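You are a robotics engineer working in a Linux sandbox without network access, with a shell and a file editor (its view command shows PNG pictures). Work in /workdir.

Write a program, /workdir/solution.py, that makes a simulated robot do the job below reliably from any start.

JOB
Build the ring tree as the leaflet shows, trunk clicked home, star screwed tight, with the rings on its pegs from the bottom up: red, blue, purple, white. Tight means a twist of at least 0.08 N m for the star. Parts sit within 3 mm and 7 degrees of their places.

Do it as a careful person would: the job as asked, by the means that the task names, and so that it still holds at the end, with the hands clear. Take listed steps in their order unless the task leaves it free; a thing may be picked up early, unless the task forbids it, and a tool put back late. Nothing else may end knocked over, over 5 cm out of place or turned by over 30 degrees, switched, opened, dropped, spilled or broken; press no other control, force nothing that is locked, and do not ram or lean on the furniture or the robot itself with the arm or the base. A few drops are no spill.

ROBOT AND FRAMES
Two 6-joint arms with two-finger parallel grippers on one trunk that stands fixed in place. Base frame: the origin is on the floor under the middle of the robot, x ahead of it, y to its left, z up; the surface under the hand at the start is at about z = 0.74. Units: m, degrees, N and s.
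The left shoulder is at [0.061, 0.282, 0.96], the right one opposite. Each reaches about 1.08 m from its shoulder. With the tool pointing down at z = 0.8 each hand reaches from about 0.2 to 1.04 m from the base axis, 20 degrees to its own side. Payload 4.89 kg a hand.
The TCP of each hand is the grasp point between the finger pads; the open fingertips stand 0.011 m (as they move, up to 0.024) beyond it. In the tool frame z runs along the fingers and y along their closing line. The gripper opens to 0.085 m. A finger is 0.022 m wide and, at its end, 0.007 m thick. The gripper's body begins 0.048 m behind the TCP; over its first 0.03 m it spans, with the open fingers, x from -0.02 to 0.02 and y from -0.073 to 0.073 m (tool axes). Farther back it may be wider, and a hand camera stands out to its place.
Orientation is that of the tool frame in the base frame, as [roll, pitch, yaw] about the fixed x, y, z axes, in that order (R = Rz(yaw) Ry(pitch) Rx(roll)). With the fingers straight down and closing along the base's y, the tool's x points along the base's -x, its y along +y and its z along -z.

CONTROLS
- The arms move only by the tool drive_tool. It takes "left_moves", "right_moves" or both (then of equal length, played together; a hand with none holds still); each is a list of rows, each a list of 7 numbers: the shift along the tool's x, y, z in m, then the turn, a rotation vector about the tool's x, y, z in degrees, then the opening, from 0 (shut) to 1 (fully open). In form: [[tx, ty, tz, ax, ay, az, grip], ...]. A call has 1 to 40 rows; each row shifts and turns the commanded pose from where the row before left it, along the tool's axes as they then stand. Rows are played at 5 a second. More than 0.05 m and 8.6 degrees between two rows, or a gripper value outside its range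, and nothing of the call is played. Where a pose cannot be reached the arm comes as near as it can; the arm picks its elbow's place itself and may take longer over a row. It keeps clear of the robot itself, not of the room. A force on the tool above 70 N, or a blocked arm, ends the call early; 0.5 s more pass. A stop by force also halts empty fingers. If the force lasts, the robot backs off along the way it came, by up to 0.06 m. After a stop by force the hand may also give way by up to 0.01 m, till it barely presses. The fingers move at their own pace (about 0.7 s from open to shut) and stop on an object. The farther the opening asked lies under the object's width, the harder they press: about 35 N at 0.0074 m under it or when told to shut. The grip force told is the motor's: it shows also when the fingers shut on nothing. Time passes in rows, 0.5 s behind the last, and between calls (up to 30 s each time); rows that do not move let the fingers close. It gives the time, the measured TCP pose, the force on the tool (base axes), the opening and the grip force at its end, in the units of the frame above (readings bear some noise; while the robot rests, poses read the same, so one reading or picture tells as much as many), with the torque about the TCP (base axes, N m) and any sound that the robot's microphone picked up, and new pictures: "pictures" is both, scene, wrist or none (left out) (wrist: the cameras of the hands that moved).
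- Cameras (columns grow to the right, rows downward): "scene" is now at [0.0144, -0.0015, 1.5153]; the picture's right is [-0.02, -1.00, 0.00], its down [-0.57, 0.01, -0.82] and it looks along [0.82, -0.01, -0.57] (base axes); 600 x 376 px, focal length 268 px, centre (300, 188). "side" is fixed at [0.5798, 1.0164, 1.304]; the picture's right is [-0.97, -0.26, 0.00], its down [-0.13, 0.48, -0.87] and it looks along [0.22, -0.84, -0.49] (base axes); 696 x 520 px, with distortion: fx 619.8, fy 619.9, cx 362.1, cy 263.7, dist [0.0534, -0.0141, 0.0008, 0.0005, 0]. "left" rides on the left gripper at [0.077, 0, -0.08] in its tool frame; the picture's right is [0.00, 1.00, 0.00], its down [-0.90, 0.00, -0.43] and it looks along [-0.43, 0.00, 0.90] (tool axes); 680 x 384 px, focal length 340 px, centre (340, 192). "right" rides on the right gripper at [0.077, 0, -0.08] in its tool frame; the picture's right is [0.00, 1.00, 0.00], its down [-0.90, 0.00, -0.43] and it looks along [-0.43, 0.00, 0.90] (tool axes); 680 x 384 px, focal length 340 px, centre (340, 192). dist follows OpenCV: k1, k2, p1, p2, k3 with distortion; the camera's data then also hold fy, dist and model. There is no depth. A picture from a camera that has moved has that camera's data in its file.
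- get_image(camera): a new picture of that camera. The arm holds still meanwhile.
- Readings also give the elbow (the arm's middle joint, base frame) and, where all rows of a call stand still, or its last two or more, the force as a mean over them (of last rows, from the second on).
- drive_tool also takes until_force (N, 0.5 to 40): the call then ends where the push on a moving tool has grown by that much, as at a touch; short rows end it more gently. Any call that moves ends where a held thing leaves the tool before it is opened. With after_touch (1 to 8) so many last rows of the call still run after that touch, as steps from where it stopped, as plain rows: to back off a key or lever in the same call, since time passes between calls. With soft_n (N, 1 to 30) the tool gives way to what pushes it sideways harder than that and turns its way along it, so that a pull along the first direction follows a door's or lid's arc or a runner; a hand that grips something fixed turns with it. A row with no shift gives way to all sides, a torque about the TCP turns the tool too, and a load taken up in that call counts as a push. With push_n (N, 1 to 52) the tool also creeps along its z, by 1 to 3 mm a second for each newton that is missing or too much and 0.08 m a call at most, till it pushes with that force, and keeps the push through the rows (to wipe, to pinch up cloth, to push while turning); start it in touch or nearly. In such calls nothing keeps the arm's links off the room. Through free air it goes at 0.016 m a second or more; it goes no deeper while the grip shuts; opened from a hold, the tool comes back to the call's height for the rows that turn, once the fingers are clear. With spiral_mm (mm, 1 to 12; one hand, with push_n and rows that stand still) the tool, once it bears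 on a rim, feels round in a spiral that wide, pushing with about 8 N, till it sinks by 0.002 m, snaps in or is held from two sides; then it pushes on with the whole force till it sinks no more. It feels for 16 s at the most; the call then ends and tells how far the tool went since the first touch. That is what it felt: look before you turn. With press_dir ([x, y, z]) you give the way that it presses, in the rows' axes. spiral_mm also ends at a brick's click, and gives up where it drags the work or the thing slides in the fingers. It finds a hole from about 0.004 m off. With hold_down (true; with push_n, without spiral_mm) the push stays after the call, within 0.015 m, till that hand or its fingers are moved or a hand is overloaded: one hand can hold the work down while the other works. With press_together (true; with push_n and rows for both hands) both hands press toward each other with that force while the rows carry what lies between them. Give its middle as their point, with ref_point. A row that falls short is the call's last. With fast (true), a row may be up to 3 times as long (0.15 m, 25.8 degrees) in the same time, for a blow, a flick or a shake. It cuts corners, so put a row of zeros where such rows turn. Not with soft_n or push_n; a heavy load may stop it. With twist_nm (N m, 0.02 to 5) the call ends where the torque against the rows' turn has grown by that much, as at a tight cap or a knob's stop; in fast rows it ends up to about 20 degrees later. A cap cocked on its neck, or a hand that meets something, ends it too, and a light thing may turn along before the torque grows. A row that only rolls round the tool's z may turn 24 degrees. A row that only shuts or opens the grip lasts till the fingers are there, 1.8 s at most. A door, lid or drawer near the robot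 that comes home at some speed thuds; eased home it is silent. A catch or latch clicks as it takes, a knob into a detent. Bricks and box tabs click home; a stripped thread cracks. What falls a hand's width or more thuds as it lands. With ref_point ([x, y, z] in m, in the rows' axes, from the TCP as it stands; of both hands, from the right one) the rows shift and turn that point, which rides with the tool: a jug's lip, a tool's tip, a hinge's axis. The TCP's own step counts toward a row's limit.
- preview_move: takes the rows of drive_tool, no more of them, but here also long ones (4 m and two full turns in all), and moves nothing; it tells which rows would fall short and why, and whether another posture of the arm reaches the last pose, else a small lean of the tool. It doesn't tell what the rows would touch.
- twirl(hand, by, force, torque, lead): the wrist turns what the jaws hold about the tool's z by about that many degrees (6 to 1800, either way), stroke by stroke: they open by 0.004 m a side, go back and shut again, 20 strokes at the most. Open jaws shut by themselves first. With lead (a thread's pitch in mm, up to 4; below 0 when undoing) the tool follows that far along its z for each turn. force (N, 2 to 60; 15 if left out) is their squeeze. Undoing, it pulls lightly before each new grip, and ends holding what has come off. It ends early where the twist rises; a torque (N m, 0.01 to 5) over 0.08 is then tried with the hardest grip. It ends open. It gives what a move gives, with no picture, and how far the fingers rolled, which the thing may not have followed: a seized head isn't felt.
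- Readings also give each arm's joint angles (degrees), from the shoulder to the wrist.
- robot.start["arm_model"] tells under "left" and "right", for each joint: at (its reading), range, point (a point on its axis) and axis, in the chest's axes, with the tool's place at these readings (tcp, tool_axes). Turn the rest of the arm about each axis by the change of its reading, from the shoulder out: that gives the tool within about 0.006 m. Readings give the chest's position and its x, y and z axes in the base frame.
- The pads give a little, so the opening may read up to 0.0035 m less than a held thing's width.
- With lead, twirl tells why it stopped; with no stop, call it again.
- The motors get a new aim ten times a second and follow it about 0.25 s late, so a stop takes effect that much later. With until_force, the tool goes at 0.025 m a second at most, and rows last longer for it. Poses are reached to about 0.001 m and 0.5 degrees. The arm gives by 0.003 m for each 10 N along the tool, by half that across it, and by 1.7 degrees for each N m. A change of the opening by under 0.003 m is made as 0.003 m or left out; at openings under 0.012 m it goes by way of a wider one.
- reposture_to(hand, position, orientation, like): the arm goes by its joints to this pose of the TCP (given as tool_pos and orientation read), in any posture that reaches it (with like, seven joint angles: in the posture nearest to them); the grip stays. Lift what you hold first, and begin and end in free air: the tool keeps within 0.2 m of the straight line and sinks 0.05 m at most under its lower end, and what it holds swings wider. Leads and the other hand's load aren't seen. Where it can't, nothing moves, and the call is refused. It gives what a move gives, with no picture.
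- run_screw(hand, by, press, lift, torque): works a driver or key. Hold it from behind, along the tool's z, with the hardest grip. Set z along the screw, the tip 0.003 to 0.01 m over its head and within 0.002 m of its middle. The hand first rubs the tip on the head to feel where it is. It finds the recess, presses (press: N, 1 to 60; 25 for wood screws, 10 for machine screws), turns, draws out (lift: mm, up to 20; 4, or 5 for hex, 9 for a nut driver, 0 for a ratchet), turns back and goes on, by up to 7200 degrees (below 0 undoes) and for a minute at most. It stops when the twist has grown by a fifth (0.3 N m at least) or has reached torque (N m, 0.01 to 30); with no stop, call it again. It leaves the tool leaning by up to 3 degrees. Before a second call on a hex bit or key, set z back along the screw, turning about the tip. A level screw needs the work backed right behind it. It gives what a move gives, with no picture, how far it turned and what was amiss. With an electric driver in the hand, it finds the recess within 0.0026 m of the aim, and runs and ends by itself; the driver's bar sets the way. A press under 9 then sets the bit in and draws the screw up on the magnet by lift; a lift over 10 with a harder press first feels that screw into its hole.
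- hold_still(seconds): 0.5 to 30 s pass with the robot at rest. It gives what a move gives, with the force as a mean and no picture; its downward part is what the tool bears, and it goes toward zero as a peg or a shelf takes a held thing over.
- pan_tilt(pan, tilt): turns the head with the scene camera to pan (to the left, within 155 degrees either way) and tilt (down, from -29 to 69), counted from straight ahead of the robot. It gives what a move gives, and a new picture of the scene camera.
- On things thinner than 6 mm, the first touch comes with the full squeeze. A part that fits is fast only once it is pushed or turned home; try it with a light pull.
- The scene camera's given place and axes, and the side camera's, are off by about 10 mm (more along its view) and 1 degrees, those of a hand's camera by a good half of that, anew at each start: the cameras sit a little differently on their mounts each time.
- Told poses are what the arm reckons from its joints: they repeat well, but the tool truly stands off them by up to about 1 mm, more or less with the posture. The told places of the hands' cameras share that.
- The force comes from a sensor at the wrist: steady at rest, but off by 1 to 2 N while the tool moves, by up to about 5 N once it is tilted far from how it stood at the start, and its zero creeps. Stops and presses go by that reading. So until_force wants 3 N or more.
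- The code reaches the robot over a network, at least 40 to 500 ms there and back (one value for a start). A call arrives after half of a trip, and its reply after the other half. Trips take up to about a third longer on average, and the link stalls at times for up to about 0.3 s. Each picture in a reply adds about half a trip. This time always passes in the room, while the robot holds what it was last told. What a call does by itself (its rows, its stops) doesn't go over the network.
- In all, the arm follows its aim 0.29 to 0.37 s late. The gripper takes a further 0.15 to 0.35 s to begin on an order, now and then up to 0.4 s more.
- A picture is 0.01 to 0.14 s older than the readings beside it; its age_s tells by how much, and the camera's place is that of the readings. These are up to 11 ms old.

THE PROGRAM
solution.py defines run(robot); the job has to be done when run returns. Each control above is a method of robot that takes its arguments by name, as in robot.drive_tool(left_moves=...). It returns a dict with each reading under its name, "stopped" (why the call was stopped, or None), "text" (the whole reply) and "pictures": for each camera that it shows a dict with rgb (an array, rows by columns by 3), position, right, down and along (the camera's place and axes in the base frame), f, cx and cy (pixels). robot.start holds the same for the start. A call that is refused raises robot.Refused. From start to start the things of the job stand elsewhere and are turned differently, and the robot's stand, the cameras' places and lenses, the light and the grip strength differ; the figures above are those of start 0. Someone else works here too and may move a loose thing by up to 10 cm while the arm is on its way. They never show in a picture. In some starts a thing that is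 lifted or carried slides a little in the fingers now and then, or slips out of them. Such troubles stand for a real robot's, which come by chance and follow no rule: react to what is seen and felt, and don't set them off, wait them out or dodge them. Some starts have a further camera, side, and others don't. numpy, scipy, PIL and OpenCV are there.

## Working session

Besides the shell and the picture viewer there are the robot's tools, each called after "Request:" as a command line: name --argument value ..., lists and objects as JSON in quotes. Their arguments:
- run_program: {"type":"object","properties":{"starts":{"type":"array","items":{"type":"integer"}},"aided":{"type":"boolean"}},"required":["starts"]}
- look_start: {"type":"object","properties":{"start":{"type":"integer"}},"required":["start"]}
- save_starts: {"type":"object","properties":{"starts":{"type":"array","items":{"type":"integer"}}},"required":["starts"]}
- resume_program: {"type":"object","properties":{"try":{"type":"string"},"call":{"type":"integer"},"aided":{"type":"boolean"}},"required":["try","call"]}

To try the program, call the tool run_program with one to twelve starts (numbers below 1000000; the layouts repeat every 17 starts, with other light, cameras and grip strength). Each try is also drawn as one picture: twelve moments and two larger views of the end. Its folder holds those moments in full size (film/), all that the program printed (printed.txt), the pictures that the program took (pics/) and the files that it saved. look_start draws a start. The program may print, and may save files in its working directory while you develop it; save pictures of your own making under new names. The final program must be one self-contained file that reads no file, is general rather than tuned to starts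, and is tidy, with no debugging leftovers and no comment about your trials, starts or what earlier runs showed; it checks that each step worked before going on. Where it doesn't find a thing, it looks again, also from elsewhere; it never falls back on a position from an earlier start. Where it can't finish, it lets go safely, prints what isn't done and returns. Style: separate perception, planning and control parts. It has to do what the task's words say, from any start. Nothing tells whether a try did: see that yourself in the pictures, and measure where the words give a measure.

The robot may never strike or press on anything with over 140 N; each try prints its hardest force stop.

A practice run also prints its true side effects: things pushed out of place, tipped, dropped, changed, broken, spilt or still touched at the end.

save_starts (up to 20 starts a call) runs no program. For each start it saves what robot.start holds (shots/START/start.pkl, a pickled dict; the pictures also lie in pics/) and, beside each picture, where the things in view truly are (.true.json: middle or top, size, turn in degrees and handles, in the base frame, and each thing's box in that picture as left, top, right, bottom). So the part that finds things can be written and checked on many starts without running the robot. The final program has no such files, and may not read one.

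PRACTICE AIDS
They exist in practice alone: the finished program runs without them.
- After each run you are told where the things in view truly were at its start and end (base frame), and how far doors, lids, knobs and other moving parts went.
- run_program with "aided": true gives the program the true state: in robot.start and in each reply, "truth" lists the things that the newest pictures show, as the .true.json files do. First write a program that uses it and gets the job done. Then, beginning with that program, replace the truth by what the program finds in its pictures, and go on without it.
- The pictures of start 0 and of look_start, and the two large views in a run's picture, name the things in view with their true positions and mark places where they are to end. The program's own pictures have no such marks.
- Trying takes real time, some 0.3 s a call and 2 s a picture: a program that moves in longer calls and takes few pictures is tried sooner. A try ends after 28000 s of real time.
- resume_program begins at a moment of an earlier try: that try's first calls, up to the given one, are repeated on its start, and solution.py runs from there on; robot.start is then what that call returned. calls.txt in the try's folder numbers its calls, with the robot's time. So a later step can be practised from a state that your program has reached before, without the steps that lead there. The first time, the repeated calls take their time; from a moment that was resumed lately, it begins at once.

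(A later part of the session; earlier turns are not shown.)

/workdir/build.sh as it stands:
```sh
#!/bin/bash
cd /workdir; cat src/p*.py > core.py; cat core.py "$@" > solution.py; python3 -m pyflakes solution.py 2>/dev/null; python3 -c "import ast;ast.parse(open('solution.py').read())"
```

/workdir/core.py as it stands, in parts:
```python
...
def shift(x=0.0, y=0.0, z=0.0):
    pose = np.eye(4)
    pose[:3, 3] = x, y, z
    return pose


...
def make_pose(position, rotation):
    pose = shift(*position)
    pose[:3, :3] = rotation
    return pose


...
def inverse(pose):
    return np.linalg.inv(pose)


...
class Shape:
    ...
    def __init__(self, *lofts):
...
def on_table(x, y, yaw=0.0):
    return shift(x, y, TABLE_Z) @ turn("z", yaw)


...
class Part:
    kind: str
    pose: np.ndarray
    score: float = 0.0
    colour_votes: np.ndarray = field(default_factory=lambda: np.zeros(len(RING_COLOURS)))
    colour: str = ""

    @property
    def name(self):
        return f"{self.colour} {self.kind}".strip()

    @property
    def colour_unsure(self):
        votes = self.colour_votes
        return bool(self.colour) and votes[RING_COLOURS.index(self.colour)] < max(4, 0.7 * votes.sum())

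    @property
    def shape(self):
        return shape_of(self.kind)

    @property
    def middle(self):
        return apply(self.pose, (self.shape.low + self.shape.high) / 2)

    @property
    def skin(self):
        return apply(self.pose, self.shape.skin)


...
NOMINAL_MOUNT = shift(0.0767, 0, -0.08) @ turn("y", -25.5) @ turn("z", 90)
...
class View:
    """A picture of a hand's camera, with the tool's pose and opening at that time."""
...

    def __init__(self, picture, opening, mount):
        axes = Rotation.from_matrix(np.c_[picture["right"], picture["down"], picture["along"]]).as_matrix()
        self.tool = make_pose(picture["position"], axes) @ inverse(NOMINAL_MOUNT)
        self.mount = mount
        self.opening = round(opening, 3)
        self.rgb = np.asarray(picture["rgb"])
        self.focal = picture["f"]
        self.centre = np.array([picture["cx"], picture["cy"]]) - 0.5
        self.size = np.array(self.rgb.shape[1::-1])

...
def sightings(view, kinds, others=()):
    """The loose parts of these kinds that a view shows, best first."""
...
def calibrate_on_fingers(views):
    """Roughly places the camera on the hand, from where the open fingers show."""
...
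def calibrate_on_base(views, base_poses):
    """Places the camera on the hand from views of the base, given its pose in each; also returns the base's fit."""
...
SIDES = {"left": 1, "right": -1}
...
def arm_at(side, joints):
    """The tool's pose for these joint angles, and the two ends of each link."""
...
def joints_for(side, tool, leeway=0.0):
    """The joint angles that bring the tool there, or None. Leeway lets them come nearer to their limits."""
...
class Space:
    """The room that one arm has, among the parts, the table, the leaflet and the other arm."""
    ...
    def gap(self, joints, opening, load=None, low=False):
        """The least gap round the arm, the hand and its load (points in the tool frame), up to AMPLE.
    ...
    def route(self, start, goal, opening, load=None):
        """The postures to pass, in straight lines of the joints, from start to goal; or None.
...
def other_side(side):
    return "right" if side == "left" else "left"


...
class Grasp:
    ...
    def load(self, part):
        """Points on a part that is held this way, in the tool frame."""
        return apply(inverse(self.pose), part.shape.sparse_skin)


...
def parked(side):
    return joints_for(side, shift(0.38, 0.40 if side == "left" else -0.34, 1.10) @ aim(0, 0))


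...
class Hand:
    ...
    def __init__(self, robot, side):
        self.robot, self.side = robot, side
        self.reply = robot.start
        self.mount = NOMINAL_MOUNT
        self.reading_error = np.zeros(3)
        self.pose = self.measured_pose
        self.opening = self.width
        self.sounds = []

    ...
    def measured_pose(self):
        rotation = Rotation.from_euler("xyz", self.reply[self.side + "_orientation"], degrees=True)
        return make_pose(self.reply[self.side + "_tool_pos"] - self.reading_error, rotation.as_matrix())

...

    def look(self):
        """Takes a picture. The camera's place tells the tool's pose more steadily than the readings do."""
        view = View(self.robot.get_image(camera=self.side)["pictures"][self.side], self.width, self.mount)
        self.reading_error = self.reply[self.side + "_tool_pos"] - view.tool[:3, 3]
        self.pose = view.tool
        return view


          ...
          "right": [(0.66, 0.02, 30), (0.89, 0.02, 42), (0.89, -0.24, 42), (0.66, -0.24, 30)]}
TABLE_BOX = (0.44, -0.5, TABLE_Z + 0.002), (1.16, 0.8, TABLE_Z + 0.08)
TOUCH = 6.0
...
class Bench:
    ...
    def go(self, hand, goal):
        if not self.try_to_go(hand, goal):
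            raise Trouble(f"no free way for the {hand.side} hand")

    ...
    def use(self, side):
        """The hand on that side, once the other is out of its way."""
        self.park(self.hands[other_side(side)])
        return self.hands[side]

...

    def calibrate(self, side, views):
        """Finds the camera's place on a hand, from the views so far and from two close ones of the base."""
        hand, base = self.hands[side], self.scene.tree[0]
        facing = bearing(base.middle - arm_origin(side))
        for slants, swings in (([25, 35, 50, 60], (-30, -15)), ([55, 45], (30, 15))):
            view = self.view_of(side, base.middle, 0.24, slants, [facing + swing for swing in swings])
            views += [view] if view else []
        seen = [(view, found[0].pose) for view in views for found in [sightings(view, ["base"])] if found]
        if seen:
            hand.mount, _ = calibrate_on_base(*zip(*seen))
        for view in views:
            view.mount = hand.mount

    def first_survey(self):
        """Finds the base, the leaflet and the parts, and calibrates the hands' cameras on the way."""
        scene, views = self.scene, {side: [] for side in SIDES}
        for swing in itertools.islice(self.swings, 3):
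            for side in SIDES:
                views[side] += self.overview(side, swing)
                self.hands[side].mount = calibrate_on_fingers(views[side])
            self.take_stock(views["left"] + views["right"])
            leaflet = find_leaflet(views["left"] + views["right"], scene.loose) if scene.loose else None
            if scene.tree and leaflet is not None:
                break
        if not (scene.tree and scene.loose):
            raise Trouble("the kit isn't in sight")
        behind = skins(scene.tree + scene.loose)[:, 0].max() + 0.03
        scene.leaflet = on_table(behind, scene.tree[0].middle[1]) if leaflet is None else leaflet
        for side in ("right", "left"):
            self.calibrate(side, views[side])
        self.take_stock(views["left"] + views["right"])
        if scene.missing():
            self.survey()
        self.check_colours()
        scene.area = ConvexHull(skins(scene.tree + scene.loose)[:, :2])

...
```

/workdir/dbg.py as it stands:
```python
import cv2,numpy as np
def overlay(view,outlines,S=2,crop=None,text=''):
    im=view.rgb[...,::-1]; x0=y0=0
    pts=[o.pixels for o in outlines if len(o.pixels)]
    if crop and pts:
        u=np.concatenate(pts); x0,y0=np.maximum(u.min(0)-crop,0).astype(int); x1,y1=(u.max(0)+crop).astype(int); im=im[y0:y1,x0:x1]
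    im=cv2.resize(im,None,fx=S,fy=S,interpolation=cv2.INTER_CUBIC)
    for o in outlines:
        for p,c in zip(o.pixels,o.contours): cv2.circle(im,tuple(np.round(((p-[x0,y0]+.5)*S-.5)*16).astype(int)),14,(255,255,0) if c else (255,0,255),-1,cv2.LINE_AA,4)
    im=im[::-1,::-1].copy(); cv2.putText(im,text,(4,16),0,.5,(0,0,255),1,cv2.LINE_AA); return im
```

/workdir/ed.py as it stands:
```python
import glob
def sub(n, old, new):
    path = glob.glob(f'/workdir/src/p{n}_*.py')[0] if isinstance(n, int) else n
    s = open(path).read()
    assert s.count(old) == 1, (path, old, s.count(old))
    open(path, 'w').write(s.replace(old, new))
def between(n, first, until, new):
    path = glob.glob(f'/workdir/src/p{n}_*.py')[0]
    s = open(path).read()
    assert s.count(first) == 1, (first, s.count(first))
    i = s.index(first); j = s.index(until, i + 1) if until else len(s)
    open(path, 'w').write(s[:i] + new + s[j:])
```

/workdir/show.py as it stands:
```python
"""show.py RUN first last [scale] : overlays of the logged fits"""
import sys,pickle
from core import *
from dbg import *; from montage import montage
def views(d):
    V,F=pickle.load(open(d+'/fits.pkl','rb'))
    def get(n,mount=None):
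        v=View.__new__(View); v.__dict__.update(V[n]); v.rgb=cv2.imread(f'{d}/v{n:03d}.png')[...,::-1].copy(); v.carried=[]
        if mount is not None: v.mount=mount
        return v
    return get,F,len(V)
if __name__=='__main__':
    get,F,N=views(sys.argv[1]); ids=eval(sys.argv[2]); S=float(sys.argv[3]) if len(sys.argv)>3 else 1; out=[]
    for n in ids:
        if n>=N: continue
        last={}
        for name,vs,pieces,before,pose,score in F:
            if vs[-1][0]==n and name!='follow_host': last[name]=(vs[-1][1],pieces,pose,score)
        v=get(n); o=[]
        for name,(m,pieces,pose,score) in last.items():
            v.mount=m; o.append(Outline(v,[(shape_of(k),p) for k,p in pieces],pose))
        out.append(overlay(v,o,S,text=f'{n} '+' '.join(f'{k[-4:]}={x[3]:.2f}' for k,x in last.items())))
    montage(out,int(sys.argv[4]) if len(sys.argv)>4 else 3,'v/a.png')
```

```bash
cd /workdir && sed -n 715,766p src/p2_perception.py; sed -n 305,342p src/p1_geometry.py; grep -n "View" show.py; python3 - <<'E'
import pickle,glob,numpy as np
from core import *
np.set_printoptions(precision=1,suppress=True,linewidth=200)
M=[]
for d in sorted(glob.glob('runs/0[23][1257891]_*')):
    f=sorted(glob.glob(d+'/s[0-9]*.pkl'))
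    if not f or d<'runs/027': continue
    s=pickle.load(open(f[-1],'rb'))
    for k,m in s['mounts'].items():
        e=inverse(NOMINAL_MOUNT)@m; M.append(np.r_[e[:3,3]*1000,Rotation.from_matrix(e[:3,:3]).as_rotvec(degrees=True)])
        if d[5:] in('035_start119','032_start112','028_start61','029_start80','035_start124'): print(d,k,M[-1])
M=np.array(M); print(len(M),M.std(0),M.min(0),M.max(0))
E
```

```text
def could_rest(part, others):
    """Whether a part touches the table or one of the others, and isn't one of them."""
    touching = part.skin[:, 2].min() < TABLE_Z + 0.004 or cKDTree(skins(others)).query(part.skin)[0].min() < 0.005
    return touching and all(np.linalg.norm(part.middle - other.middle) > 0.008 for other in others)


# ---- calibration of a hand's camera

@cache
def pad_shape(side):
    """The end of an open finger, with its rounded corners."""
    tip, corner = fingertip(FULL_OPENING) - 0.0003, 0.005
    arc = circle(24)[:7] * corner + (PAD_HALF_WIDTH - corner, tip - corner)
    section = np.vstack([arc, arc[::-1] * (-1, 1), [(-PAD_HALF_WIDTH, tip - 0.03), (PAD_HALF_WIDTH, tip - 0.03)]])
    low, high = sorted((side * FULL_OPENING / 2, side * (FULL_OPENING / 2 + 0.006)))
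    return Shape(loft(section, [(0, low), (1, low), (1, high), (0, high)], "dark", turn("x", 90)))


def pad_outline(view, side):
    """The edges at the tip and round the inner face of an open finger, which stand free in the picture."""
    outline = Outline(view, [(pad_shape(side), np.eye(4))], view.tool, with_hand=False)
    behind_tip = fingertip(FULL_OPENING) - outline.points[:, 2]
    inner_face = np.abs(outline.points[:, 1]) < FULL_OPENING / 2 + 1e-4
    outline.keep(outline.contours & (behind_tip < 0.022) & (inner_face | (behind_tip < 0.004)))
    return outline


def fit_mount(views, pad_matches, base_matches=(), base=np.eye(4), scale=1.0):
    """Sets the views' mount, and finds the base's pose, so that all matched edges agree."""
    start = views[0].mount

    def misses(values):
        errors = [np.r_[values[:3] / 0.02, values[3:6] / 0.01, values[6:] / 0.1] * 0.3]
        for matches, on_hand in ((base_matches, False), (pad_matches, True)):
            for view, (points, normals, pixels, weights) in matches:
                view.mount = start @ twist(values[:6])
                pose = view.tool if on_hand else base @ shift(*values[6:9]) @ turn("z", math.degrees(values[9]))
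                errors.append(np.sum((view.project(apply(pose, points)) - pixels) * normals, axis=1) * np.sqrt(weights))
        return np.concatenate(errors)

    best = least_squares(misses, np.zeros(10), loss="cauchy", f_scale=scale, x_scale="jac", max_nfev=25).x
    for view in views:
        view.mount = start @ twist(best[:6])
    return base @ shift(*best[6:9]) @ turn("z", math.degrees(best[9]))


def match_pads(views, reach):
    return [(view, pad_outline(view, side).match(view.tool, reach)) for view in views for side in (1, -1)]


    """The points on the surfaces of some parts."""
    return np.concatenate([np.zeros((0, 3))] + [part.skin for part in parts if part is not without])


# The hand, in the tool frame.
FULL_OPENING = 0.0852
PAD_HALF_WIDTH, PAD_THICKNESS, PAD_LENGTH = 0.011, 0.007, 0.0375
NOMINAL_MOUNT = shift(0.0767, 0, -0.08) @ turn("y", -25.5) @ turn("z", 90)


def fingertip(opening):
    """How far the fingertips stand beyond the TCP; they swing on links 0.0571 long."""
    return 0.0245 - 0.0571 + math.sqrt(0.0571 ** 2 - (opening / 2 - 0.006) ** 2)


def finger_boxes(opening):
    """The pads first, then the finger backs and links, each as (low corner, high corner)."""
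    inner, tip = opening / 2, fingertip(opening)
    one_side = [((-PAD_HALF_WIDTH, inner, tip - PAD_LENGTH), (PAD_HALF_WIDTH, inner + PAD_THICKNESS, tip)),
                ((-0.008, inner + PAD_THICKNESS, tip - PAD_LENGTH), (0.008, inner + 0.014, tip - 0.006)),
                ((-0.018, inner, tip - 0.055), (0.018, inner + 0.033, tip - PAD_LENGTH)),
                ((-0.018, min(inner, 0.02), -0.095), (0.018, 0.064 + opening / 8, tip - 0.055))]
    boxes = []
    for low, high in one_side:
        boxes += [(low, high), ((low[0], -high[1], low[2]), (high[0], -low[1], high[2]))]
    return boxes


BODY_BOXES = [((-0.02, -0.042, -0.10), (0.02, 0.042, -0.048)),
              ((-0.056, -0.018, -0.122), (-0.028, 0.018, -0.083)),
              ((0.036, -0.006, -0.126), (0.07, 0.006, -0.098)),
              ((0.065, -0.014, -0.115), (0.094, 0.014, -0.080)),
              ((0.09, -0.014, -0.11), (0.101, 0.014, -0.092))]


@cache
def hand_shape(opening):
    return Shape(*[cuboid(low, high, "hand") for low, high in finger_boxes(opening) + BODY_BOXES[:1]])
8:        v=View.__new__(View); v.__dict__.update(V[n]); v.rgb=cv2.imread(f'{d}/v{n:03d}.png')[...,::-1].copy(); v.carried=[]
runs/028_start61 left [-1.7  0.9  4.2 -0.4  0.5  0. ]
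runs/028_start61 right [-2.6  6.4  9.1 -0.2 -0.1 -0.5]
runs/029_start80 left [-3.1  6.8 -1.6  0.4 -0.5  0.4]
runs/029_start80 right [-3.4  3.4  7.  -0.3  0.2 -0.6]
runs/032_start112 left [ -0.6   3.2 -14.    0.6   0.3  -0.2]
runs/032_start112 right [-1.  -1.   9.2 -0.5 -0.   0. ]
runs/035_start119 left [  2.8  -4.6 -10.8  -0.4   0.   -0.1]
runs/035_start119 right [  0.5   1.2 -13.8  -0.6   0.3  -0.4]
runs/035_start124 left [ 1.2  6.8  9.4 -0.7 -0.3 -0.3]
runs/035_start124 right [ 1.6 -1.4 -0.8 -0.3  0.2  0.4]
126 [3.1 3.3 7.2 0.4 0.3 0.4] [ -8.6  -8.1 -14.   -1.2  -0.9  -0.8] [ 6.7  6.8 23.5  1.3  0.7  0.9]
```

```bash
cd /workdir && python3 - <<'E'
from ed import *
sub(2,"""    def __init__(self, picture, opening, mount):
""","""    def __init__(self, picture, opening, told_mount, mount):
""")
sub(2,"""@ inverse(NOMINAL_MOUNT)
        self.mount = mount""","""@ inverse(told_mount)
        self.mount = mount""")
sub(2,"""# ---- calibration of a hand's camera

""","""# ---- calibration of a hand's camera

def told_offset(views, readings):
    \"\"\"How far the pictures put the tool from where it was read to be: the share of that which turns with the tool.\"\"\"
    system = np.concatenate([np.c_[view.tool[:3, :3], np.eye(3)] for view in views])
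    return np.linalg.lstsq(system, np.ravel([view.tool[:3, 3] for view in views] - np.array(readings)))[0][:3]


""")
sub(5,"""        self.mount = NOMINAL_MOUNT
""","""        self.told_mount = self.mount = NOMINAL_MOUNT
""")
sub(5,"""    def look(self):
        \"\"\"Takes a picture. The camera's place tells the tool's pose more steadily than the readings do.\"\"\"
        view = View(self.robot.get_image(camera=self.side)["pictures"][self.side], self.width, self.mount)
        self.reading_error = self.reply[self.side + "_tool_pos"] - view.tool[:3, 3]
""","""    def snap(self):
        picture = self.robot.get_image(camera=self.side)["pictures"][self.side]
        return View(picture, self.width, self.told_mount, self.mount)

    def look(self):
        \"\"\"Takes a picture. The camera's place tells the tool's pose more steadily than the readings do.\"\"\"
        view = self.snap()
        self.reading_error = self.reading - view.tool[:3, 3]
""")
sub(5,"""    @property
    def measured_pose(self):
""","""    @property
    def reading(self):
        return np.array(self.reply[self.side + "_tool_pos"])

    @property
    def measured_pose(self):
""")
sub(5,"""make_pose(self.reply[self.side + "_tool_pos"] - self.reading_error, rotation""","""make_pose(self.reading - self.reading_error, rotation""")
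sub('src/p6_bench.py',"""    def calibrate(self, side, views):
""","""    def find_told_mount(self, side):
        \"\"\"Finds where on a hand its pictures say that the camera is, from three different turns of the wrist.\"\"\"
        hand, views, readings = self.use(side), [], []
        for wrist in WRIST_TURNS:
            self.go(hand, arm_at(side, parked(side) + wrist)[0])
            views.append(hand.snap())
            readings.append(hand.reading)
        hand.told_mount = shift(*told_offset(views, readings)) @ hand.told_mount

    def calibrate(self, side, views):
""")
sub('src/p6_bench.py',"""TABLE_BOX =""","""WRIST_TURNS = np.array([(0, 0, 0, 0, 0, 110), (0, 0, 0, 80, 0, 0), (0, 0, 0, 0, 0, 0)])
TABLE_BOX =""")
sub('src/p6_bench.py',"""        scene, views = self.scene, {side: [] for side in SIDES}
""","""        scene, views = self.scene, {side: [] for side in SIDES}
        for side in SIDES:
            self.find_told_mount(side)
""")
E
python3 -c "import numpy; print(numpy.__version__)"; ./build.sh; cat > t40.py <<'E'
from core import *
for side in SIDES:
    sp=Space(side,np.zeros((0,3)),on_table(1.2,0),parked(other_side(side))); prev=parked(side); Rs=[]
    for w in WRIST_TURNS:
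        j=parked(side)+w; t,l=arm_at(side,j); Rs.append(t[:3,:3]); print(side,t[:3,3].round(2),t[:3,2].round(2),sp.gap(j,.085),np.abs(joints_for(side,t)-j).max().round(3),len(sp.route(prev,j,.085))); prev=j
    A=np.concatenate([np.c_[R,np.eye(3)] for R in Rs]); print(np.sqrt(np.diag(np.linalg.inv(A.T@A)))*.16)
E
python3 t40.py
```

```text
2.3.5
left [0.38 0.4  1.1 ] [ 0.  0. -1.] 0.03 0.0 2
left [0.53 0.46 1.4 ] [ 0.92  0.35 -0.17] 0.03 0.0 2
left [0.38 0.4  1.1 ] [ 0.  0. -1.] 0.03 0.0 2
[0.10855044 0.1321998  0.16526501 0.12598171 0.11570909 0.16526501]
right [ 0.38 -0.34  1.1 ] [ 0.  0. -1.] 0.03 0.0 2
right [ 0.53 -0.37  1.4 ] [ 0.97 -0.17 -0.17] 0.03 0.0 2
right [ 0.38 -0.34  1.1 ] [ 0.  0. -1.] 0.03 0.0 2
[0.11214734 0.12916254 0.16526501 0.12100836 0.12090063 0.16526501]
```

```bash
cd /workdir && sed -i 's/NOMINAL_MOUNT = shift(0.0767, 0, -0.08)/NOMINAL_MOUNT = shift(0.077, 0, -0.08)/' src/p1_geometry.py && sed -n 60,511p src/p4_grasps.py
```

```text
    sideways = [pinch(0.031, 0.002, 0.016, tilt, roll, 0.5, inverse(lying("star")) @ shift(-0.012) @ turn("z", 180))
                for tilt in (48, 38, 25, 0, -25, -45) for roll in (0, 180)]
    by_faces = [pinch(0.0088, 0.031, 0.06, tilt, roll) for tilt in (35, 50) for roll in (0, 180)]
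    on_edge = [pinch(0.0088, 0.001, 0.02, tilt, roll, 1, shift(z=STAR_MIDDLE - 0.004) @ turn("y", -76))
               for tilt in (0, -25) for roll in (0, 180)]
    return ([pinch(0.0088, 0.031, 0.06, 0)] + [replace(grasp, opening=0.066, final=False) for grasp in sideways]
            + [replace(grasp, final=False) for grasp in by_faces + on_edge])


def wheel_grasps(kind):
    """For a bead or ring that stands on its rim: across it, or by its faces."""
    radius, _, height = shape_of(kind).high
    frame = shift(-radius, 0, height / 2) @ turn("y", 90)
    options = [pinch(2 * radius, radius - 0.003, radius + 0.004, 0, roll, 1.5, frame) for roll in (0, 180)]
    options += [pinch(height, 2 * radius - 0.008, 2 * radius, tilt, roll, 2, frame @ turn("z", 90))
                for tilt in (0, 25) for roll in (0, 180)]
    return [replace(grasp, opening=grasp.width + 0.012, final=False) for grasp in options]


@cache
def grasps_of(kind):
    """The ways to hold a part, with the tool's pose in the part's frame; the easiest first."""
    if kind == "base":
        options = [pinch(0.048, 0.023, SOCKET_TOP, tilt, roll) for tilt in (0, 20, 35, 48) for roll in (0, 180)]
    elif kind == "bead":
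        options = [pinch(0.032, 0.006, BEAD_HEIGHT, tilt, roll) for tilt in (0, 22, 40, 47, 60) for roll in (0, 180)]
        options += wheel_grasps(kind)
    elif kind == "ring":
        options = [pinch(0.0232, bottom, 0.0095, tilt, roll, cost) for bottom, cost in ((0.002, 0), (0.0042, 2))
                   for tilt in (0, 15, 28, 42, 55) for roll in (0, 180)] + wheel_grasps(kind)
    else:
        options = {"trunk": trunk_grasps, "star": star_grasps}.get(kind, lambda: bough_grasps(kind))()
    skin = shape_of(kind).skin
    return sorted((grasp for grasp in options
                   if gap_to_hand(apply(inverse(grasp.pose), skin), grasp.opening, FINGER_BOXES) > 0.005),
                  key=lambda grasp: grasp.cost)


def tugs(part):
    """Ways to pinch a part from any side, however it lies, well enough to draw it over the table."""
    skin = part.skin
    spots, azimuths = [part.middle], range(0, 360, 15)
    if is_long(part.kind):
        axis, half = part.pose[:3, 2 if part.kind == "trunk" else 0], np.ptp(part.shape.skin, axis=0).max() / 2
        spots = [part.middle + sign * (half - inset) * axis for sign in (1, -1) for inset in (0.018, 0.036)]
        azimuths = [bearing(sign * axis) + swing for sign in (1, -1) for swing in (0, -10, 10, -20, 20)]
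    for spot, azimuth, short in itertools.product(spots, azimuths, (0,) if is_long(part.kind) else (0, 0.005, 0.009)):
        frame = shift(*spot[:2], skin[:, 2].min()) @ turn("z", azimuth) @ shift(-short)
        local = apply(inverse(frame), skin)
        pinched = local[np.abs(local[:, 0]) < PAD_HALF_WIDTH]
        (_, _, top), (_, side, height) = pinched.max(axis=0), (pinched.min(axis=0) + pinched.max(axis=0)) / 2
        width, frame = np.ptp(pinched[:, 1]), inverse(part.pose) @ frame @ shift(y=side)
        for tilt, roll in itertools.product((0, 25, 42, 55, 66), (0, 180)) if width < 0.06 else ():
            grasp = pinch(width, max(0.002, height - 0.006), top, tilt, roll, 20 * width + 70 * short, frame)
            grasp.opening = round(width + 0.011, 3)
            if gap_to_hand(apply(inverse(grasp.pose), part.shape.skin), grasp.opening) > 0.002:
                yield grasp


# ---- the leaflet's steps

HOVER, STAGING = 0.012, 0.05


@dataclass(eq=False)
class Seat:
    """Where a part is to go: onto a host, which it first meets at the height entry, or onto the table."""
    kind: str
    place: np.ndarray
    entry: float = 0.0
    host: Part = None

    @property
    def pose(self):
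        return self.place if self.host is None else self.host.pose @ self.place

    @property
    def screws(self):
        return self.kind == "star" and self.host is not None

    @property
    def threads(self):
        return self.kind in BOUGH_LENGTHS and self.host is not None

    @property
    def tips(self):
        """Whether the part is put down at a slant, from which it tips over onto its underside."""
        return toppled(self.kind, self.pose)

    @property
    def turns(self):
        return symmetries("ring" if self.screws else self.kind)

    @property
    def grasps(self):
        return [grasp for grasp in grasps_of(self.kind) if grasp.final or self.host is None]


@dataclass(frozen=True)
class Step:
    """A part to go on the base, on the trunk at a level, or on a bough's peg (level 0 or 1)."""
    kind: str
    host: str
    level: int = 0
    colour: str = ""

    @property
    def name(self):
        return f"{self.colour} {self.kind}".strip()

    def __str__(self):
        return f"{self.name} on the {self.host}"

    def seat(self, tree):
        host = next(part for part in tree if part.kind == self.host)
        if self.kind == "trunk":
            return Seat(self.kind, shift(z=SOCKET_FLOOR), SOCKET_TOP - SOCKET_FLOOR, host)
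        if self.kind == "ring":
            peg = shift(peg_offsets(self.host)[self.level], 0, PLATE_HEIGHT)
            return Seat(self.kind, peg, PEG_TOP - PLATE_HEIGHT, host)
        if self.kind == "star":
            return Seat(self.kind, shift(z=TRUNK_LENGTH + THREAD_LENGTH), STUD_LENGTH - THREAD_LENGTH, host)
        height = SOCKET_TOP - SOCKET_FLOOR + self.level * (BEAD_HEIGHT + PLATE_HEIGHT)
        height += BEAD_HEIGHT * (self.kind in BOUGH_LENGTHS)
        return Seat(self.kind, shift(z=height) @ turn("z", 90 * self.level), TRUNK_LENGTH + STUD_LENGTH - height, host)


def leaflet_steps():
    yield Step("trunk", "base")
    for level, bough in enumerate(BOUGH_LENGTHS):
        yield Step("bead", "trunk", level)
        yield Step(bough, "trunk", level)
        yield from (Step("ring", bough, peg, RING_COLOURS[level]) for peg in range(len(peg_offsets(bough))))
    yield Step("star", "trunk")


STEPS = list(leaflet_steps())
KIT = Counter(["base", *(step.kind for step in STEPS)])


# ---- moving a part to a seat

@dataclass(eq=False)
class Plan:
    """A hand takes a part, turned by twin, from the approach pose on, and puts it on its seat, turned by turned."""
    part: Part
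    seat: Seat
    cost: float
    side: str
    grasp: Grasp
    twin: np.ndarray
    approach: np.ndarray
    turned: np.ndarray
    drags: bool = False


def crowding(gap):
    return 1.5 * float(ramp(gap, 0.008, TIGHT))


def best_option(options, rate):
    """The cheapest of (cost, option), once rate has added its cost to each; rate gives None for a bad one."""
    best = None
    for cost, option in sorted(options, key=lambda entry: entry[0]):
        if best and best[0] <= cost:
            break
        rated = rate(option)
        if rated and (best is None or cost + rated[0] < best[0]):
            best = (cost + rated[0], option, *rated[1:])
    return best


def cheapest(plans):
    return min((plan for plan in plans if plan), key=lambda plan: plan.cost, default=None)


def plan_pick(space, part, grasp):
    """The best way to close this grasp on a part: (cost, its twin turn, the pose to approach from), or None."""
    options = []
    for twin in symmetries(part.kind, flipped=True):
        tool = part.pose @ twin @ grasp.pose
        joints = joints_for(space.side, tool) if tool[2, 2] < -0.3 and abs(tool[2, 1]) < 0.85 else None
        if joints is not None:
            options.append((strain(joints) + 3 * abs(tool[2, 1]), twin))

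    def rate(twin):
        way = space.way_out(part.pose @ twin @ grasp.pose, grasp.opening, load=grasp.load(part))
        return way and (crowding(way[1]), way[0])

    return best_option(options, rate)


def plan_place(space, seat, grasp):
    """The best way to lower a part held with this grasp onto its seat: (cost, its turn there), or None."""
    options = []
    for turned in seat.turns:
        tool = seat.pose @ turned @ grasp.pose
        ends = [joints_for(space.side, raised(tool, height)) for height in (0, seat.entry + STAGING)]
        if tool[2, 2] < 0.05 and all(joints is not None for joints in ends):
            options.append((max(map(strain, ends)), turned))

    def rate(turned):
        tool = seat.pose @ turned @ grasp.pose
        gap = space.gap_along(tool, raised(tool, seat.entry + STAGING), grasp.opening)
        return gap >= TIGHT and space.way_out(tool, grasp.opening) and (crowding(gap),)

    return best_option(options, rate)


def parked(side):
    return joints_for(side, shift(0.38, 0.40 if side == "left" else -0.34, 1.10) @ aim(0, 0))


@dataclass(eq=False)
class Scene:
    """The tree so far, the loose parts, the leaflet, the area that the parts were laid out on, and failed holds."""
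    tree: list
    loose: list
    leaflet: np.ndarray
    area: ConvexHull
    failures: Counter = field(default_factory=Counter)

    def space(self, side, without=None, seat=None, other_joints=None):
        """The room for an arm, leaving out a part that it holds and what lies right under its seat."""
        points = skins(self.tree + self.loose, without)
        if seat is not None and seat.host is not None:
            local = apply(inverse(seat.pose), points)
            points = points[(local[:, 2] > 0.001) | (np.linalg.norm(local[:, :2], axis=1) > 0.035)]
        return Space(side, points, self.leaflet, parked(other_side(side)) if other_joints is None else other_joints)

    def changed(self, part, pose):
        """This scene with a part moved, and the part as it then is."""
        moved = replace(part, pose=pose)
        tree, loose = ([moved if other is part else other for other in parts] for parts in (self.tree, self.loose))
        return replace(self, tree=tree, loose=loose), moved

    def after(self, step, part):
        """This scene once a step is done with that part."""
        return replace(self, tree=[*self.tree, Part(step.kind, step.seat(self.tree).pose)],
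                       loose=[other for other in self.loose if other is not part])

    def has(self, step):
        """Whether the part of a step is on the tree."""
        return any(part.kind == step.host for part in self.tree) and any(
            part.kind == step.kind and distance(part.pose, step.seat(self.tree).pose) < 0.015 for part in self.tree)

    def wanted(self):
        """How many parts of each kind aren't on the tree yet."""
        return KIT - Counter(part.kind for part in self.tree)

    def missing(self):
        """How many of those have to be found."""
        return self.wanted() - Counter(part.kind for part in self.loose)

    def name_rings(self):
        colours = Counter(RING_COLOURS * 2) - Counter(part.colour for part in self.tree)
        name_colours([part for part in self.loose if part.kind == "ring"], list(colours.elements()))

    def parts_for(self, step):
        """The loose parts that would do for a step, nearest to the tree first."""
        return sorted((part for part in self.loose if (part.kind, part.colour) == (step.kind, step.colour)),
                      key=lambda part: distance(part.pose, self.tree[0].pose))

    def holds(self, grasps):
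        """Each grasp with each hand, as (cost, (side, grasp)); it costs more the oftener it has failed."""
        return [(grasp.cost + 0.15 * self.failures[side, grasp] ** 3, (side, grasp))
                for grasp in grasps for side in SIDES]

    def picker(self, part):
        space = cache(lambda side: self.space(side, part))
        return cache(lambda side, grasp: plan_pick(space(side), part, grasp))

    def placer(self, part, seat):
        space = cache(lambda side: self.space(side, part, seat))
        return cache(lambda side, grasp: plan_place(space(side), seat, grasp))

    def direct(self, part, seat, pick=None, place=None):
        """The best plan that takes a part to its seat in one go, or None."""
        pick, place = pick or self.picker(part), place or self.placer(part, seat)

        def rate(hold):
            return pick(*hold) and place(*hold) and (pick(*hold)[0] + place(*hold)[0],)

        best = best_option(self.holds(seat.grasps), rate)
        return best and Plan(part, seat, best[0], *best[1], *pick(*best[1])[1:], place(*best[1])[1])

    def spots(self, footprint):
        """The points of a grid at which a footprint lies within the area."""
        low, high, edges = self.area.min_bound, self.area.max_bound, self.area.equations
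        spots = np.mgrid[low[0]:high[0]:0.015, low[1]:high[1]:0.015].reshape(2, -1).T
        return spots[((spots[:, None] + footprint) @ edges[:, :2].T + edges[:, 2]).max(axis=(1, 2)) < 0.005]

    def free_places(self, part, rest, tree):
        """Poses in which a part would rest on a free spot of the table, clear of that tree too; the handiest first."""
        others = cKDTree(skins(tree + self.tree + self.loose, part)[:, :2])
        options = []
        for yaw in range(0, 360 // len(symmetries(part.kind)) if lean(rest) < 1 else 360, 30):
            footprint = thinned(apply(turn("z", yaw) @ rest, part.shape.skin) * (1, 1, 0), 0.015)[:, :2]
            spots = self.spots(footprint)
            gaps = np.minimum(others.query(spots[:, None] + footprint, distance_upper_bound=0.05)[0].min(axis=1), 0.05)
            costs = (np.abs(spots[:, 0] - 0.7) + 0.3 * np.linalg.norm(spots - part.middle[:2], axis=1) - 4 * gaps
                     + 0.2 * ramp(np.linalg.norm(spots - tree[0].middle[:2], axis=1), 0.25, 0.1))
            options += [(costs[k], yaw, spots[k]) for k in np.flatnonzero(gaps > 0.022)]
        tried = []
        for _, yaw, spot in sorted(options, key=lambda option: option[0]):
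            if all(yaw != other_yaw or np.linalg.norm(spot - other) > 0.05 for other_yaw, other in tried):
                tried.append((yaw, spot))
                yield on_table(*spot, yaw) @ rest

    def relay(self, part, seat, later=None, stages=1):
        """The best plan that puts a part down where it can be taken on to its seat in the later scene; or None."""
        later = later or self
        pick, place, plans = self.picker(part), later.placer(part, seat), []
        if not (any(pick(*hold) for _, hold in self.holds(grasps_of(part.kind)))
                and any(place(*hold) for _, hold in self.holds(seat.grasps))):
            return None
        rest = laid(part.kind, part.pose) if stages > 1 else np.eye(4) if seat.screws else lying(part.kind)
        for pose in itertools.islice(self.free_places(part, rest, later.tree), 80):
            plan = self.direct(part, Seat(part.kind, pose), pick)
            scene, moved = later.changed(part, pose)
            onward = plan and (scene.direct(moved, seat, place=place) if stages == 1 else scene.relay(moved, seat))
            if onward:
                plans.append(replace(plan, cost=plan.cost + onward.cost + 1))
            if len(plans) * stages >= 5:
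                break
        return cheapest(plans)

    def shifted(self, part, rest):
        """A plan that puts a part, resting that way, on some free spot; or None."""
        pick = self.picker(part)
        plans = (self.direct(part, Seat(part.kind, pose), pick)
                 for pose in itertools.islice(self.free_places(part, rest, self.tree), 80))
        return cheapest(itertools.islice(filter(None, plans), 4))

    def untangling(self, part):
        """A plan that rights a part or takes one of its neighbours away; or None."""
        index = cKDTree(part.skin)
        gaps = {other: index.query(other.skin)[0].min() for other in self.loose}
        for other in sorted((other for other in gaps if gaps[other] < 0.05), key=gaps.get):
            if toppled(other.kind, other.pose):
                slanted = (raised(laid(other.kind, turn("x", slant)), 0.003) for slant in (40, 45, 52))
                plan = next(filter(None, (self.shifted(other, rest) for rest in slanted)), None)
            else:
                plan = other is not part and self.shifted(other, lying(other.kind))
            if plan:
                return plan
        return None

    def lanes(self, part):
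        """Poses to which a part could slide in a straight line; the roomiest first."""
        others = cKDTree(skins(self.tree + self.loose, part))
        outline, edges, options = thinned(part.skin, 0.005), self.area.equations, []
        least = min(TIGHT, others.query(outline)[0].min() - 0.001)
        for heading in circle(18):
            for length in np.arange(1, 16) * 0.01:
                move = shift(*(length * heading))
                if others.query(apply(move, outline))[0].min() < least:
                    break
                middle = apply(move, part.middle)[:2]
                outside = max(0.0, (edges[:, :2] @ middle + edges[:, 2]).max() + 0.02)
                shade = ramp(np.linalg.norm(middle - self.tree[0].middle[:2]), 0.22, 0.07)
                if length > 0.035:
                    options.append((shade + 20 * outside + abs(middle[0] - 0.7) + length, move @ part.pose))
        return [pose for _, pose in sorted(options, key=lambda option: option[0])]

    def dragging(self, part):
        """A plan that draws a part out of a place from which it can't be lifted; or None."""
        spaces, lanes = {side: self.space(side, part) for side in SIDES}, self.lanes(part)[:60:2]
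        scatter = np.random.default_rng(self.failures.total())

        def rate(hold):
            side, grasp = hold
            space, tool = spaces[side], part.pose @ grasp.pose
            way = space.way_out(tool, grasp.opening, least=GRAZING)
            for rank, pose in enumerate(lanes if way else ()):
                end = pose @ grasp.pose
                gap = space.gap_along(tool, end, grasp.opening, least=GRAZING)
                if gap >= GRAZING and space.way_out(end, grasp.opening):
                    return 3 * ramp(way[1], 0.006, GRAZING) + 0.1 * rank, way[0], pose
            return None

        best = best_option([(cost + 0.3 * self.failures.total() * scatter.random(), hold)
                            for cost, hold in self.holds(tugs(part))], rate)
        if best is None:
            return None
        cost, hold, approach, pose = best
        return Plan(part, Seat(part.kind, pose), cost, *hold, np.eye(4), approach, np.eye(4), drags=True)

    def plan(self, step):
        """The next move toward a step: one that does it, or one that lays its part ready; or None."""
        seat, parts = step.seat(self.tree), self.parts_for(step)
        plans = [self.direct(part, seat) for part in parts]
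        easy = [plan for plan in plans if plan and plan.cost < cheapest(plans).cost + 0.8]
        if easy and easy[0].cost < 3.5:
            return easy[0]
        return (cheapest([*plans, *(self.relay(part, seat) for part in parts[:2])])
                or cheapest(self.relay(part, seat, stages=2) for part in parts[:1] if not toppled(part.kind, part.pose))
                or cheapest(self.untangling(part) for part in parts[:2])
                or cheapest(self.dragging(part) for part in parts[:2]))

    # ---- looking ahead

    def in_the_way(self, site):
        """The loose parts that lie where the base would stand."""
        return [part for part in self.loose if np.linalg.norm(part.skin[:, :2] - site[:2, 3], axis=1).min() < 0.083]

    def within_reach(self, part):
        pick = self.picker(part)
        return any(pick(*hold) and pick(*hold)[0] < 1.5 for _, hold in self.holds(grasps_of(part.kind)))

    def timely_move(self, site):
        """A plan for a part that the tree, growing on that site, would put out of reach; or None."""
        scene, covered = self.changed(self.tree[0], site)[0], self.in_the_way(site)
        for step in STEPS:
            parts = scene.parts_for(step)
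            part = next((part for part in parts if part not in covered and scene.within_reach(part)), None)
            if parts and not part:
                part, seat = parts[0], step.seat(scene.tree)
                plan = self.relay(part, seat, scene) or self.relay(part, seat, scene, stages=2)
                if plan:
                    return plan
            scene = scene.after(step, part)
        return None

    def hardship(self, site):
        """How awkward the seats of a tree on that site would be to reach; infinite if one can't be."""
        covered = self.in_the_way(site)
        scenes = [replace(self, tree=[Part("base", site)], loose=[part for part in self.loose if part not in covered])]
        for step in STEPS[:-1]:
            scenes.append(scenes[-1].after(step, next(iter(scenes[-1].parts_for(step)), None)))
        total = 0.0
        for step, scene in zip(STEPS[::-1], scenes[::-1]):
            seat = step.seat(scene.tree)
            place = scene.placer(next(iter(scene.parts_for(step)), None), seat)
            best = best_option(self.holds(seat.grasps), lambda hold: place(*hold))
            if best is None:
                return math.inf
            total += best[0]
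        return total

    def site(self):
        """The base's pose for building, its x along the longest bough: where it is, or else near by; or None."""
        base = self.tree[0].pose
        sites = [shift(*(spot - base[:2, 3])) @ base for spot in self.spots(0.07 * circle(12))]
        sites = [site for site in sites if any(reaches_over(side, site[:3, 3] + 0.415 * UP) for side in SIDES)]
        sites.sort(key=lambda site: distance(site, base) + 0.08 * len(self.in_the_way(site)))
        for site in [base, *sites[:40:2]]:
            hardship, site = min(((self.hardship(option), option) for option in (site, site @ turn("z", 90))),
                                 key=lambda entry: entry[0])
            if hardship < math.inf:
                return site
        return None
```

```bash
cd /workdir && python3 - <<'E'
from ed import *
sub(4,"""        \"\"\"Each grasp with each hand, as (cost, (side, grasp)); it costs more the oftener it has failed.\"\"\"
        return [(grasp.cost + 0.15 * self.failures[side, grasp] ** 3, (side, grasp))
""","""        \"\"\"Each grasp with each hand, as (cost, (side, grasp)); it costs more the oftener it or that hand has failed.\"\"\"
        by_hand = Counter(side for side, _ in self.failures.elements())
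        return [(grasp.cost + 0.15 * self.failures[side, grasp] ** 3 + 0.02 * by_hand[side] ** 3, (side, grasp))
""")
E
./build.sh; awk 'length>120' core.py; cat > t41.py <<'E'
import sys,glob,time
from show import *
np.set_printoptions(precision=1,suppress=True,linewidth=200)
rng=np.random.default_rng(int(sys.argv[1]))
for d in sys.argv[2:]:
    get,F,N=views(d); s=pickle.load(open(sorted(glob.glob(d+'/s[0-9]*.pkl'))[0],'rb'))
    for side,ids,more in (('left',[0,1,2,3],[10,11]),('right',[4,5,6,7],[8,9])):
        true=s['mounts'][side]
        for trial in range(2):
            err=np.array([rng.choice([-10,-6,6,10]),rng.choice([-10,-6,7]),[28,-14][trial]])/1000
            rot=rng.choice([-1.0,0,1.0],3)
            guess=true@inverse(make_pose(err,Rotation.from_rotvec(rot,degrees=True).as_matrix()))
            V=[get(n) for n in ids]
            for v in V: v.mount=guess
            m1=calibrate_on_fingers(V)
            W=[get(n) for n in more]
            for v in W: v.mount=m1
            seen=[(v,f[0].pose) for v in V+W for f in [sightings(v,['base'])] if f]
            m2=calibrate_on_base(*zip(*seen))[0] if seen else m1
            e=lambda m:np.r_[(inverse(true)@m)[:3,3]*1000,Rotation.from_matrix((inverse(true)@m)[:3,:3]).as_rotvec(degrees=True)]
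            print(d[5:],side[0],err*1000,rot,'pads',e(m1),'base',len(seen),e(m2),flush=True)
E
(python3 t41.py 0 runs/035_start12{0,1,2,3} > /tmp/a.txt &) ; python3 t41.py 1 runs/035_start12{5,6,7} runs/035_start118 > /tmp/b.txt; sleep 5; cat /tmp/a.txt /tmp/b.txt
```

```text
035_start120 l [10. -6. 28.] [ 0. -1. -1.] pads [-32.4   9.8 -25.2   6.8   8.   -1.1] base 1 [ -8.5  -2.6 -13.9  -0.1   0.8  -1.5]
035_start120 l [-10. -10. -14.] [-1. -1.  1.] pads [ 3.8  3.9 15.9 -1.1  0.8 -0.4] base 3 [ 1.   0.6  3.5 -0.3  0.1  0.1]
035_start120 r [ 6.  7. 28.] [0. 0. 1.] pads [ 0.2  0.3 -0.1  0.2 -0.1  0.1] base 4 [ 0.  0.  0.  0.  0. -0.]
035_start120 r [  6.  -6. -14.] [0. 0. 1.] pads [ 0.2  0.1 -0.   0.1 -0.   0.1] base 4 [ 0. -0.  0.  0. -0. -0.]
035_start121 l [-6.  7. 28.] [ 1. -1.  0.] pads [  7.9   2.6 -51.3   5.5   4.7   3.8] base 2 [-0.7  0.5  1.9 -0.  -0.1 -0.1]
035_start121 l [ 10.  -6. -14.] [-1.  1.  1.] pads [-5.3 -8.6 15.3 -5.3 -1.6 -4.8] base 3 [ 0.1 -0.1  0.  -0.1 -0.   0. ]
035_start121 r [ 10. -10.  28.] [-1.  1. -1.] pads [ 0.   0.2 -0.6  0.2 -0.1  0.1] base 4 [ 0. -0. -0.  0. -0.  0.]
035_start121 r [  6. -10. -14.] [-1.  0.  0.] pads [ 0.2  0.1 -0.   0.1 -0.1  0. ] base 4 [-0. -0.  0. -0.  0. -0.]
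035_start122 l [ -6. -10.  28.] [-1. -1. -1.] pads [  1.3   6.7 -14.1   3.1   1.9   2.8] base 4 [-0.  -0.   0.1 -0.  -0.  -0. ]
035_start122 l [  6.  -6. -14.] [ 0. -1.  0.] pads [ 0.  -0.5  0.3 -0.3 -0.   0. ] base 5 [ 0.  0. -0.  0. -0. -0.]
035_start122 r [10. -6. 28.] [0. 1. 1.] pads [ -2.5  15.3 -23.7   6.5  -2.9  -4.9] base 1 [-13.7  -4.  -18.5  -0.3   1.9  -1.4]
035_start122 r [ 10.  -6. -14.] [1. 1. 0.] pads [-0.3 28.  20.2 14.4 -4.1  0.7] base 0 [-0.3 28.  20.2 14.4 -4.1  0.7]
035_start123 l [10.  7. 28.] [1. 0. 1.] pads [ -5.2  -0.3 -32.6   2.4  -2.4  -1.4] base 2 [ 0.  -0.2  0.1 -0.1 -0.  -0.1]
035_start123 l [-10.  -6. -14.] [1. 1. 0.] pads [-0.1 -0.5  0.2 -0.3  0.  -0.1] base 5 [-0. -0. -0. -0.  0. -0.]
035_start123 r [ -6. -10.  28.] [0. 0. 1.] pads [ 18.5   5.3 -25.9   3.7  -3.4   1.1] base 2 [  7.4   1.2 -23.    2.5  -0.2  -0.8]
035_start123 r [ 10. -10. -14.] [1. 0. 0.] pads [-0.1  0.  -0.   0.   0.   0. ] base 4 [-0.  0. -0.  0.  0.  0.]
035_start125 l [-6. -6. 28.] [ 1.  1. -1.] pads [-0.1 -0.1  0.1 -0.1  0.  -0. ] base 5 [ 0.  0.  0.  0. -0. -0.]
035_start125 l [-10.   7. -14.] [ 1. -1. -1.] pads [ 3.8 -6.2 13.2 -3.8  0.8  2.6] base 5 [-0. -0. -0. -0.  0.  0.]
035_start125 r [10. -6. 28.] [-1.  1. -1.] pads [ -6.2 -10.3 -27.7   0.4  -1.8   0.6] base 2 [-0.3  0.2 -0.   0.1  0.2  0. ]
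035_start125 r [ -6.  -6. -14.] [ 0. -1. -1.] pads [ 0.2 -0.   0.1 -0.1 -0.1  0. ] base 3 [ 0.  0.  0.  0. -0.  0.]
035_start126 l [10.  7. 28.] [1. 0. 1.] pads [  1.   18.3 -37.1   8.1  -5.   -5.9] base 0 [  1.   18.3 -37.1   8.1  -5.   -5.9]
035_start126 l [ -6.  -6. -14.] [ 1. -1. -1.] pads [ 0.5  0.1  0.2 -0.  -0.2  0.1] base 3 [ 0. -0.  0. -0. -0.  0.]
035_start126 r [-10.  -6.  28.] [ 1. -1.  0.] pads [  0.8  20.1 -32.6   8.5   4.3   6.1] base 1 [ 1.4 -2.1 -3.2 -0.8  0.   0.3]
035_start126 r [ -6.   7. -14.] [-1.  0. -1.] pads [ 0.2 -0.4  0.1 -0.2 -0.1 -0. ] base 5 [ 0.  0. -0.  0. -0. -0.]
035_start127 l [-10.   7.  28.] [-1. -1.  0.] pads [  3.9  -1.2 -29.1   1.9   1.8   0.6] base 2 [  6.2  -5.6 -19.1  -0.2  -0.1  -0.1]
035_start127 l [ -6. -10. -14.] [1. 1. 1.] pads [ 0.5  0.2 -0.1  0.1 -0.2 -0. ] base 5 [-0. -0.  0. -0.  0. -0.]
035_start127 r [-10.   7.  28.] [-1.  0.  1.] pads [  6.8  -5.8 -32.    1.1   1.2   0.6] base 0 [  6.8  -5.8 -32.    1.1   1.2   0.6]
035_start127 r [ -6.   7. -14.] [-1. -1.  1.] pads [-0.1 -0.2  0.2 -0.1  0.1 -0. ] base 3 [-0. -0.  0. -0.  0. -0.]
035_start118 l [-6. -6. 28.] [-1. -1.  0.] pads [  6.8  -3.1 -27.4   1.6   1.4   0.7] base 3 [-0.3 -0.2  1.3 -0.2 -0.1 -0.1]
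035_start118 l [  6.  -6. -14.] [1. 0. 0.] pads [-0.1  0.1  0.   0.   0.1  0. ] base 5 [-0.  0. -0.  0.  0.  0.]
035_start118 r [10.  7. 28.] [ 0. -1.  1.] pads [-0.5  0.2  0.1  0.1  0.2 -0. ] base 3 [ 0. -0. -0. -0. -0. -0.]
035_start118 r [  6.   7. -14.] [ 0.  0. -1.] pads [-0.6  0.1  0.1  0.   0.2 -0. ] base 3 [-0.  0.  0.  0.  0.  0.]
```

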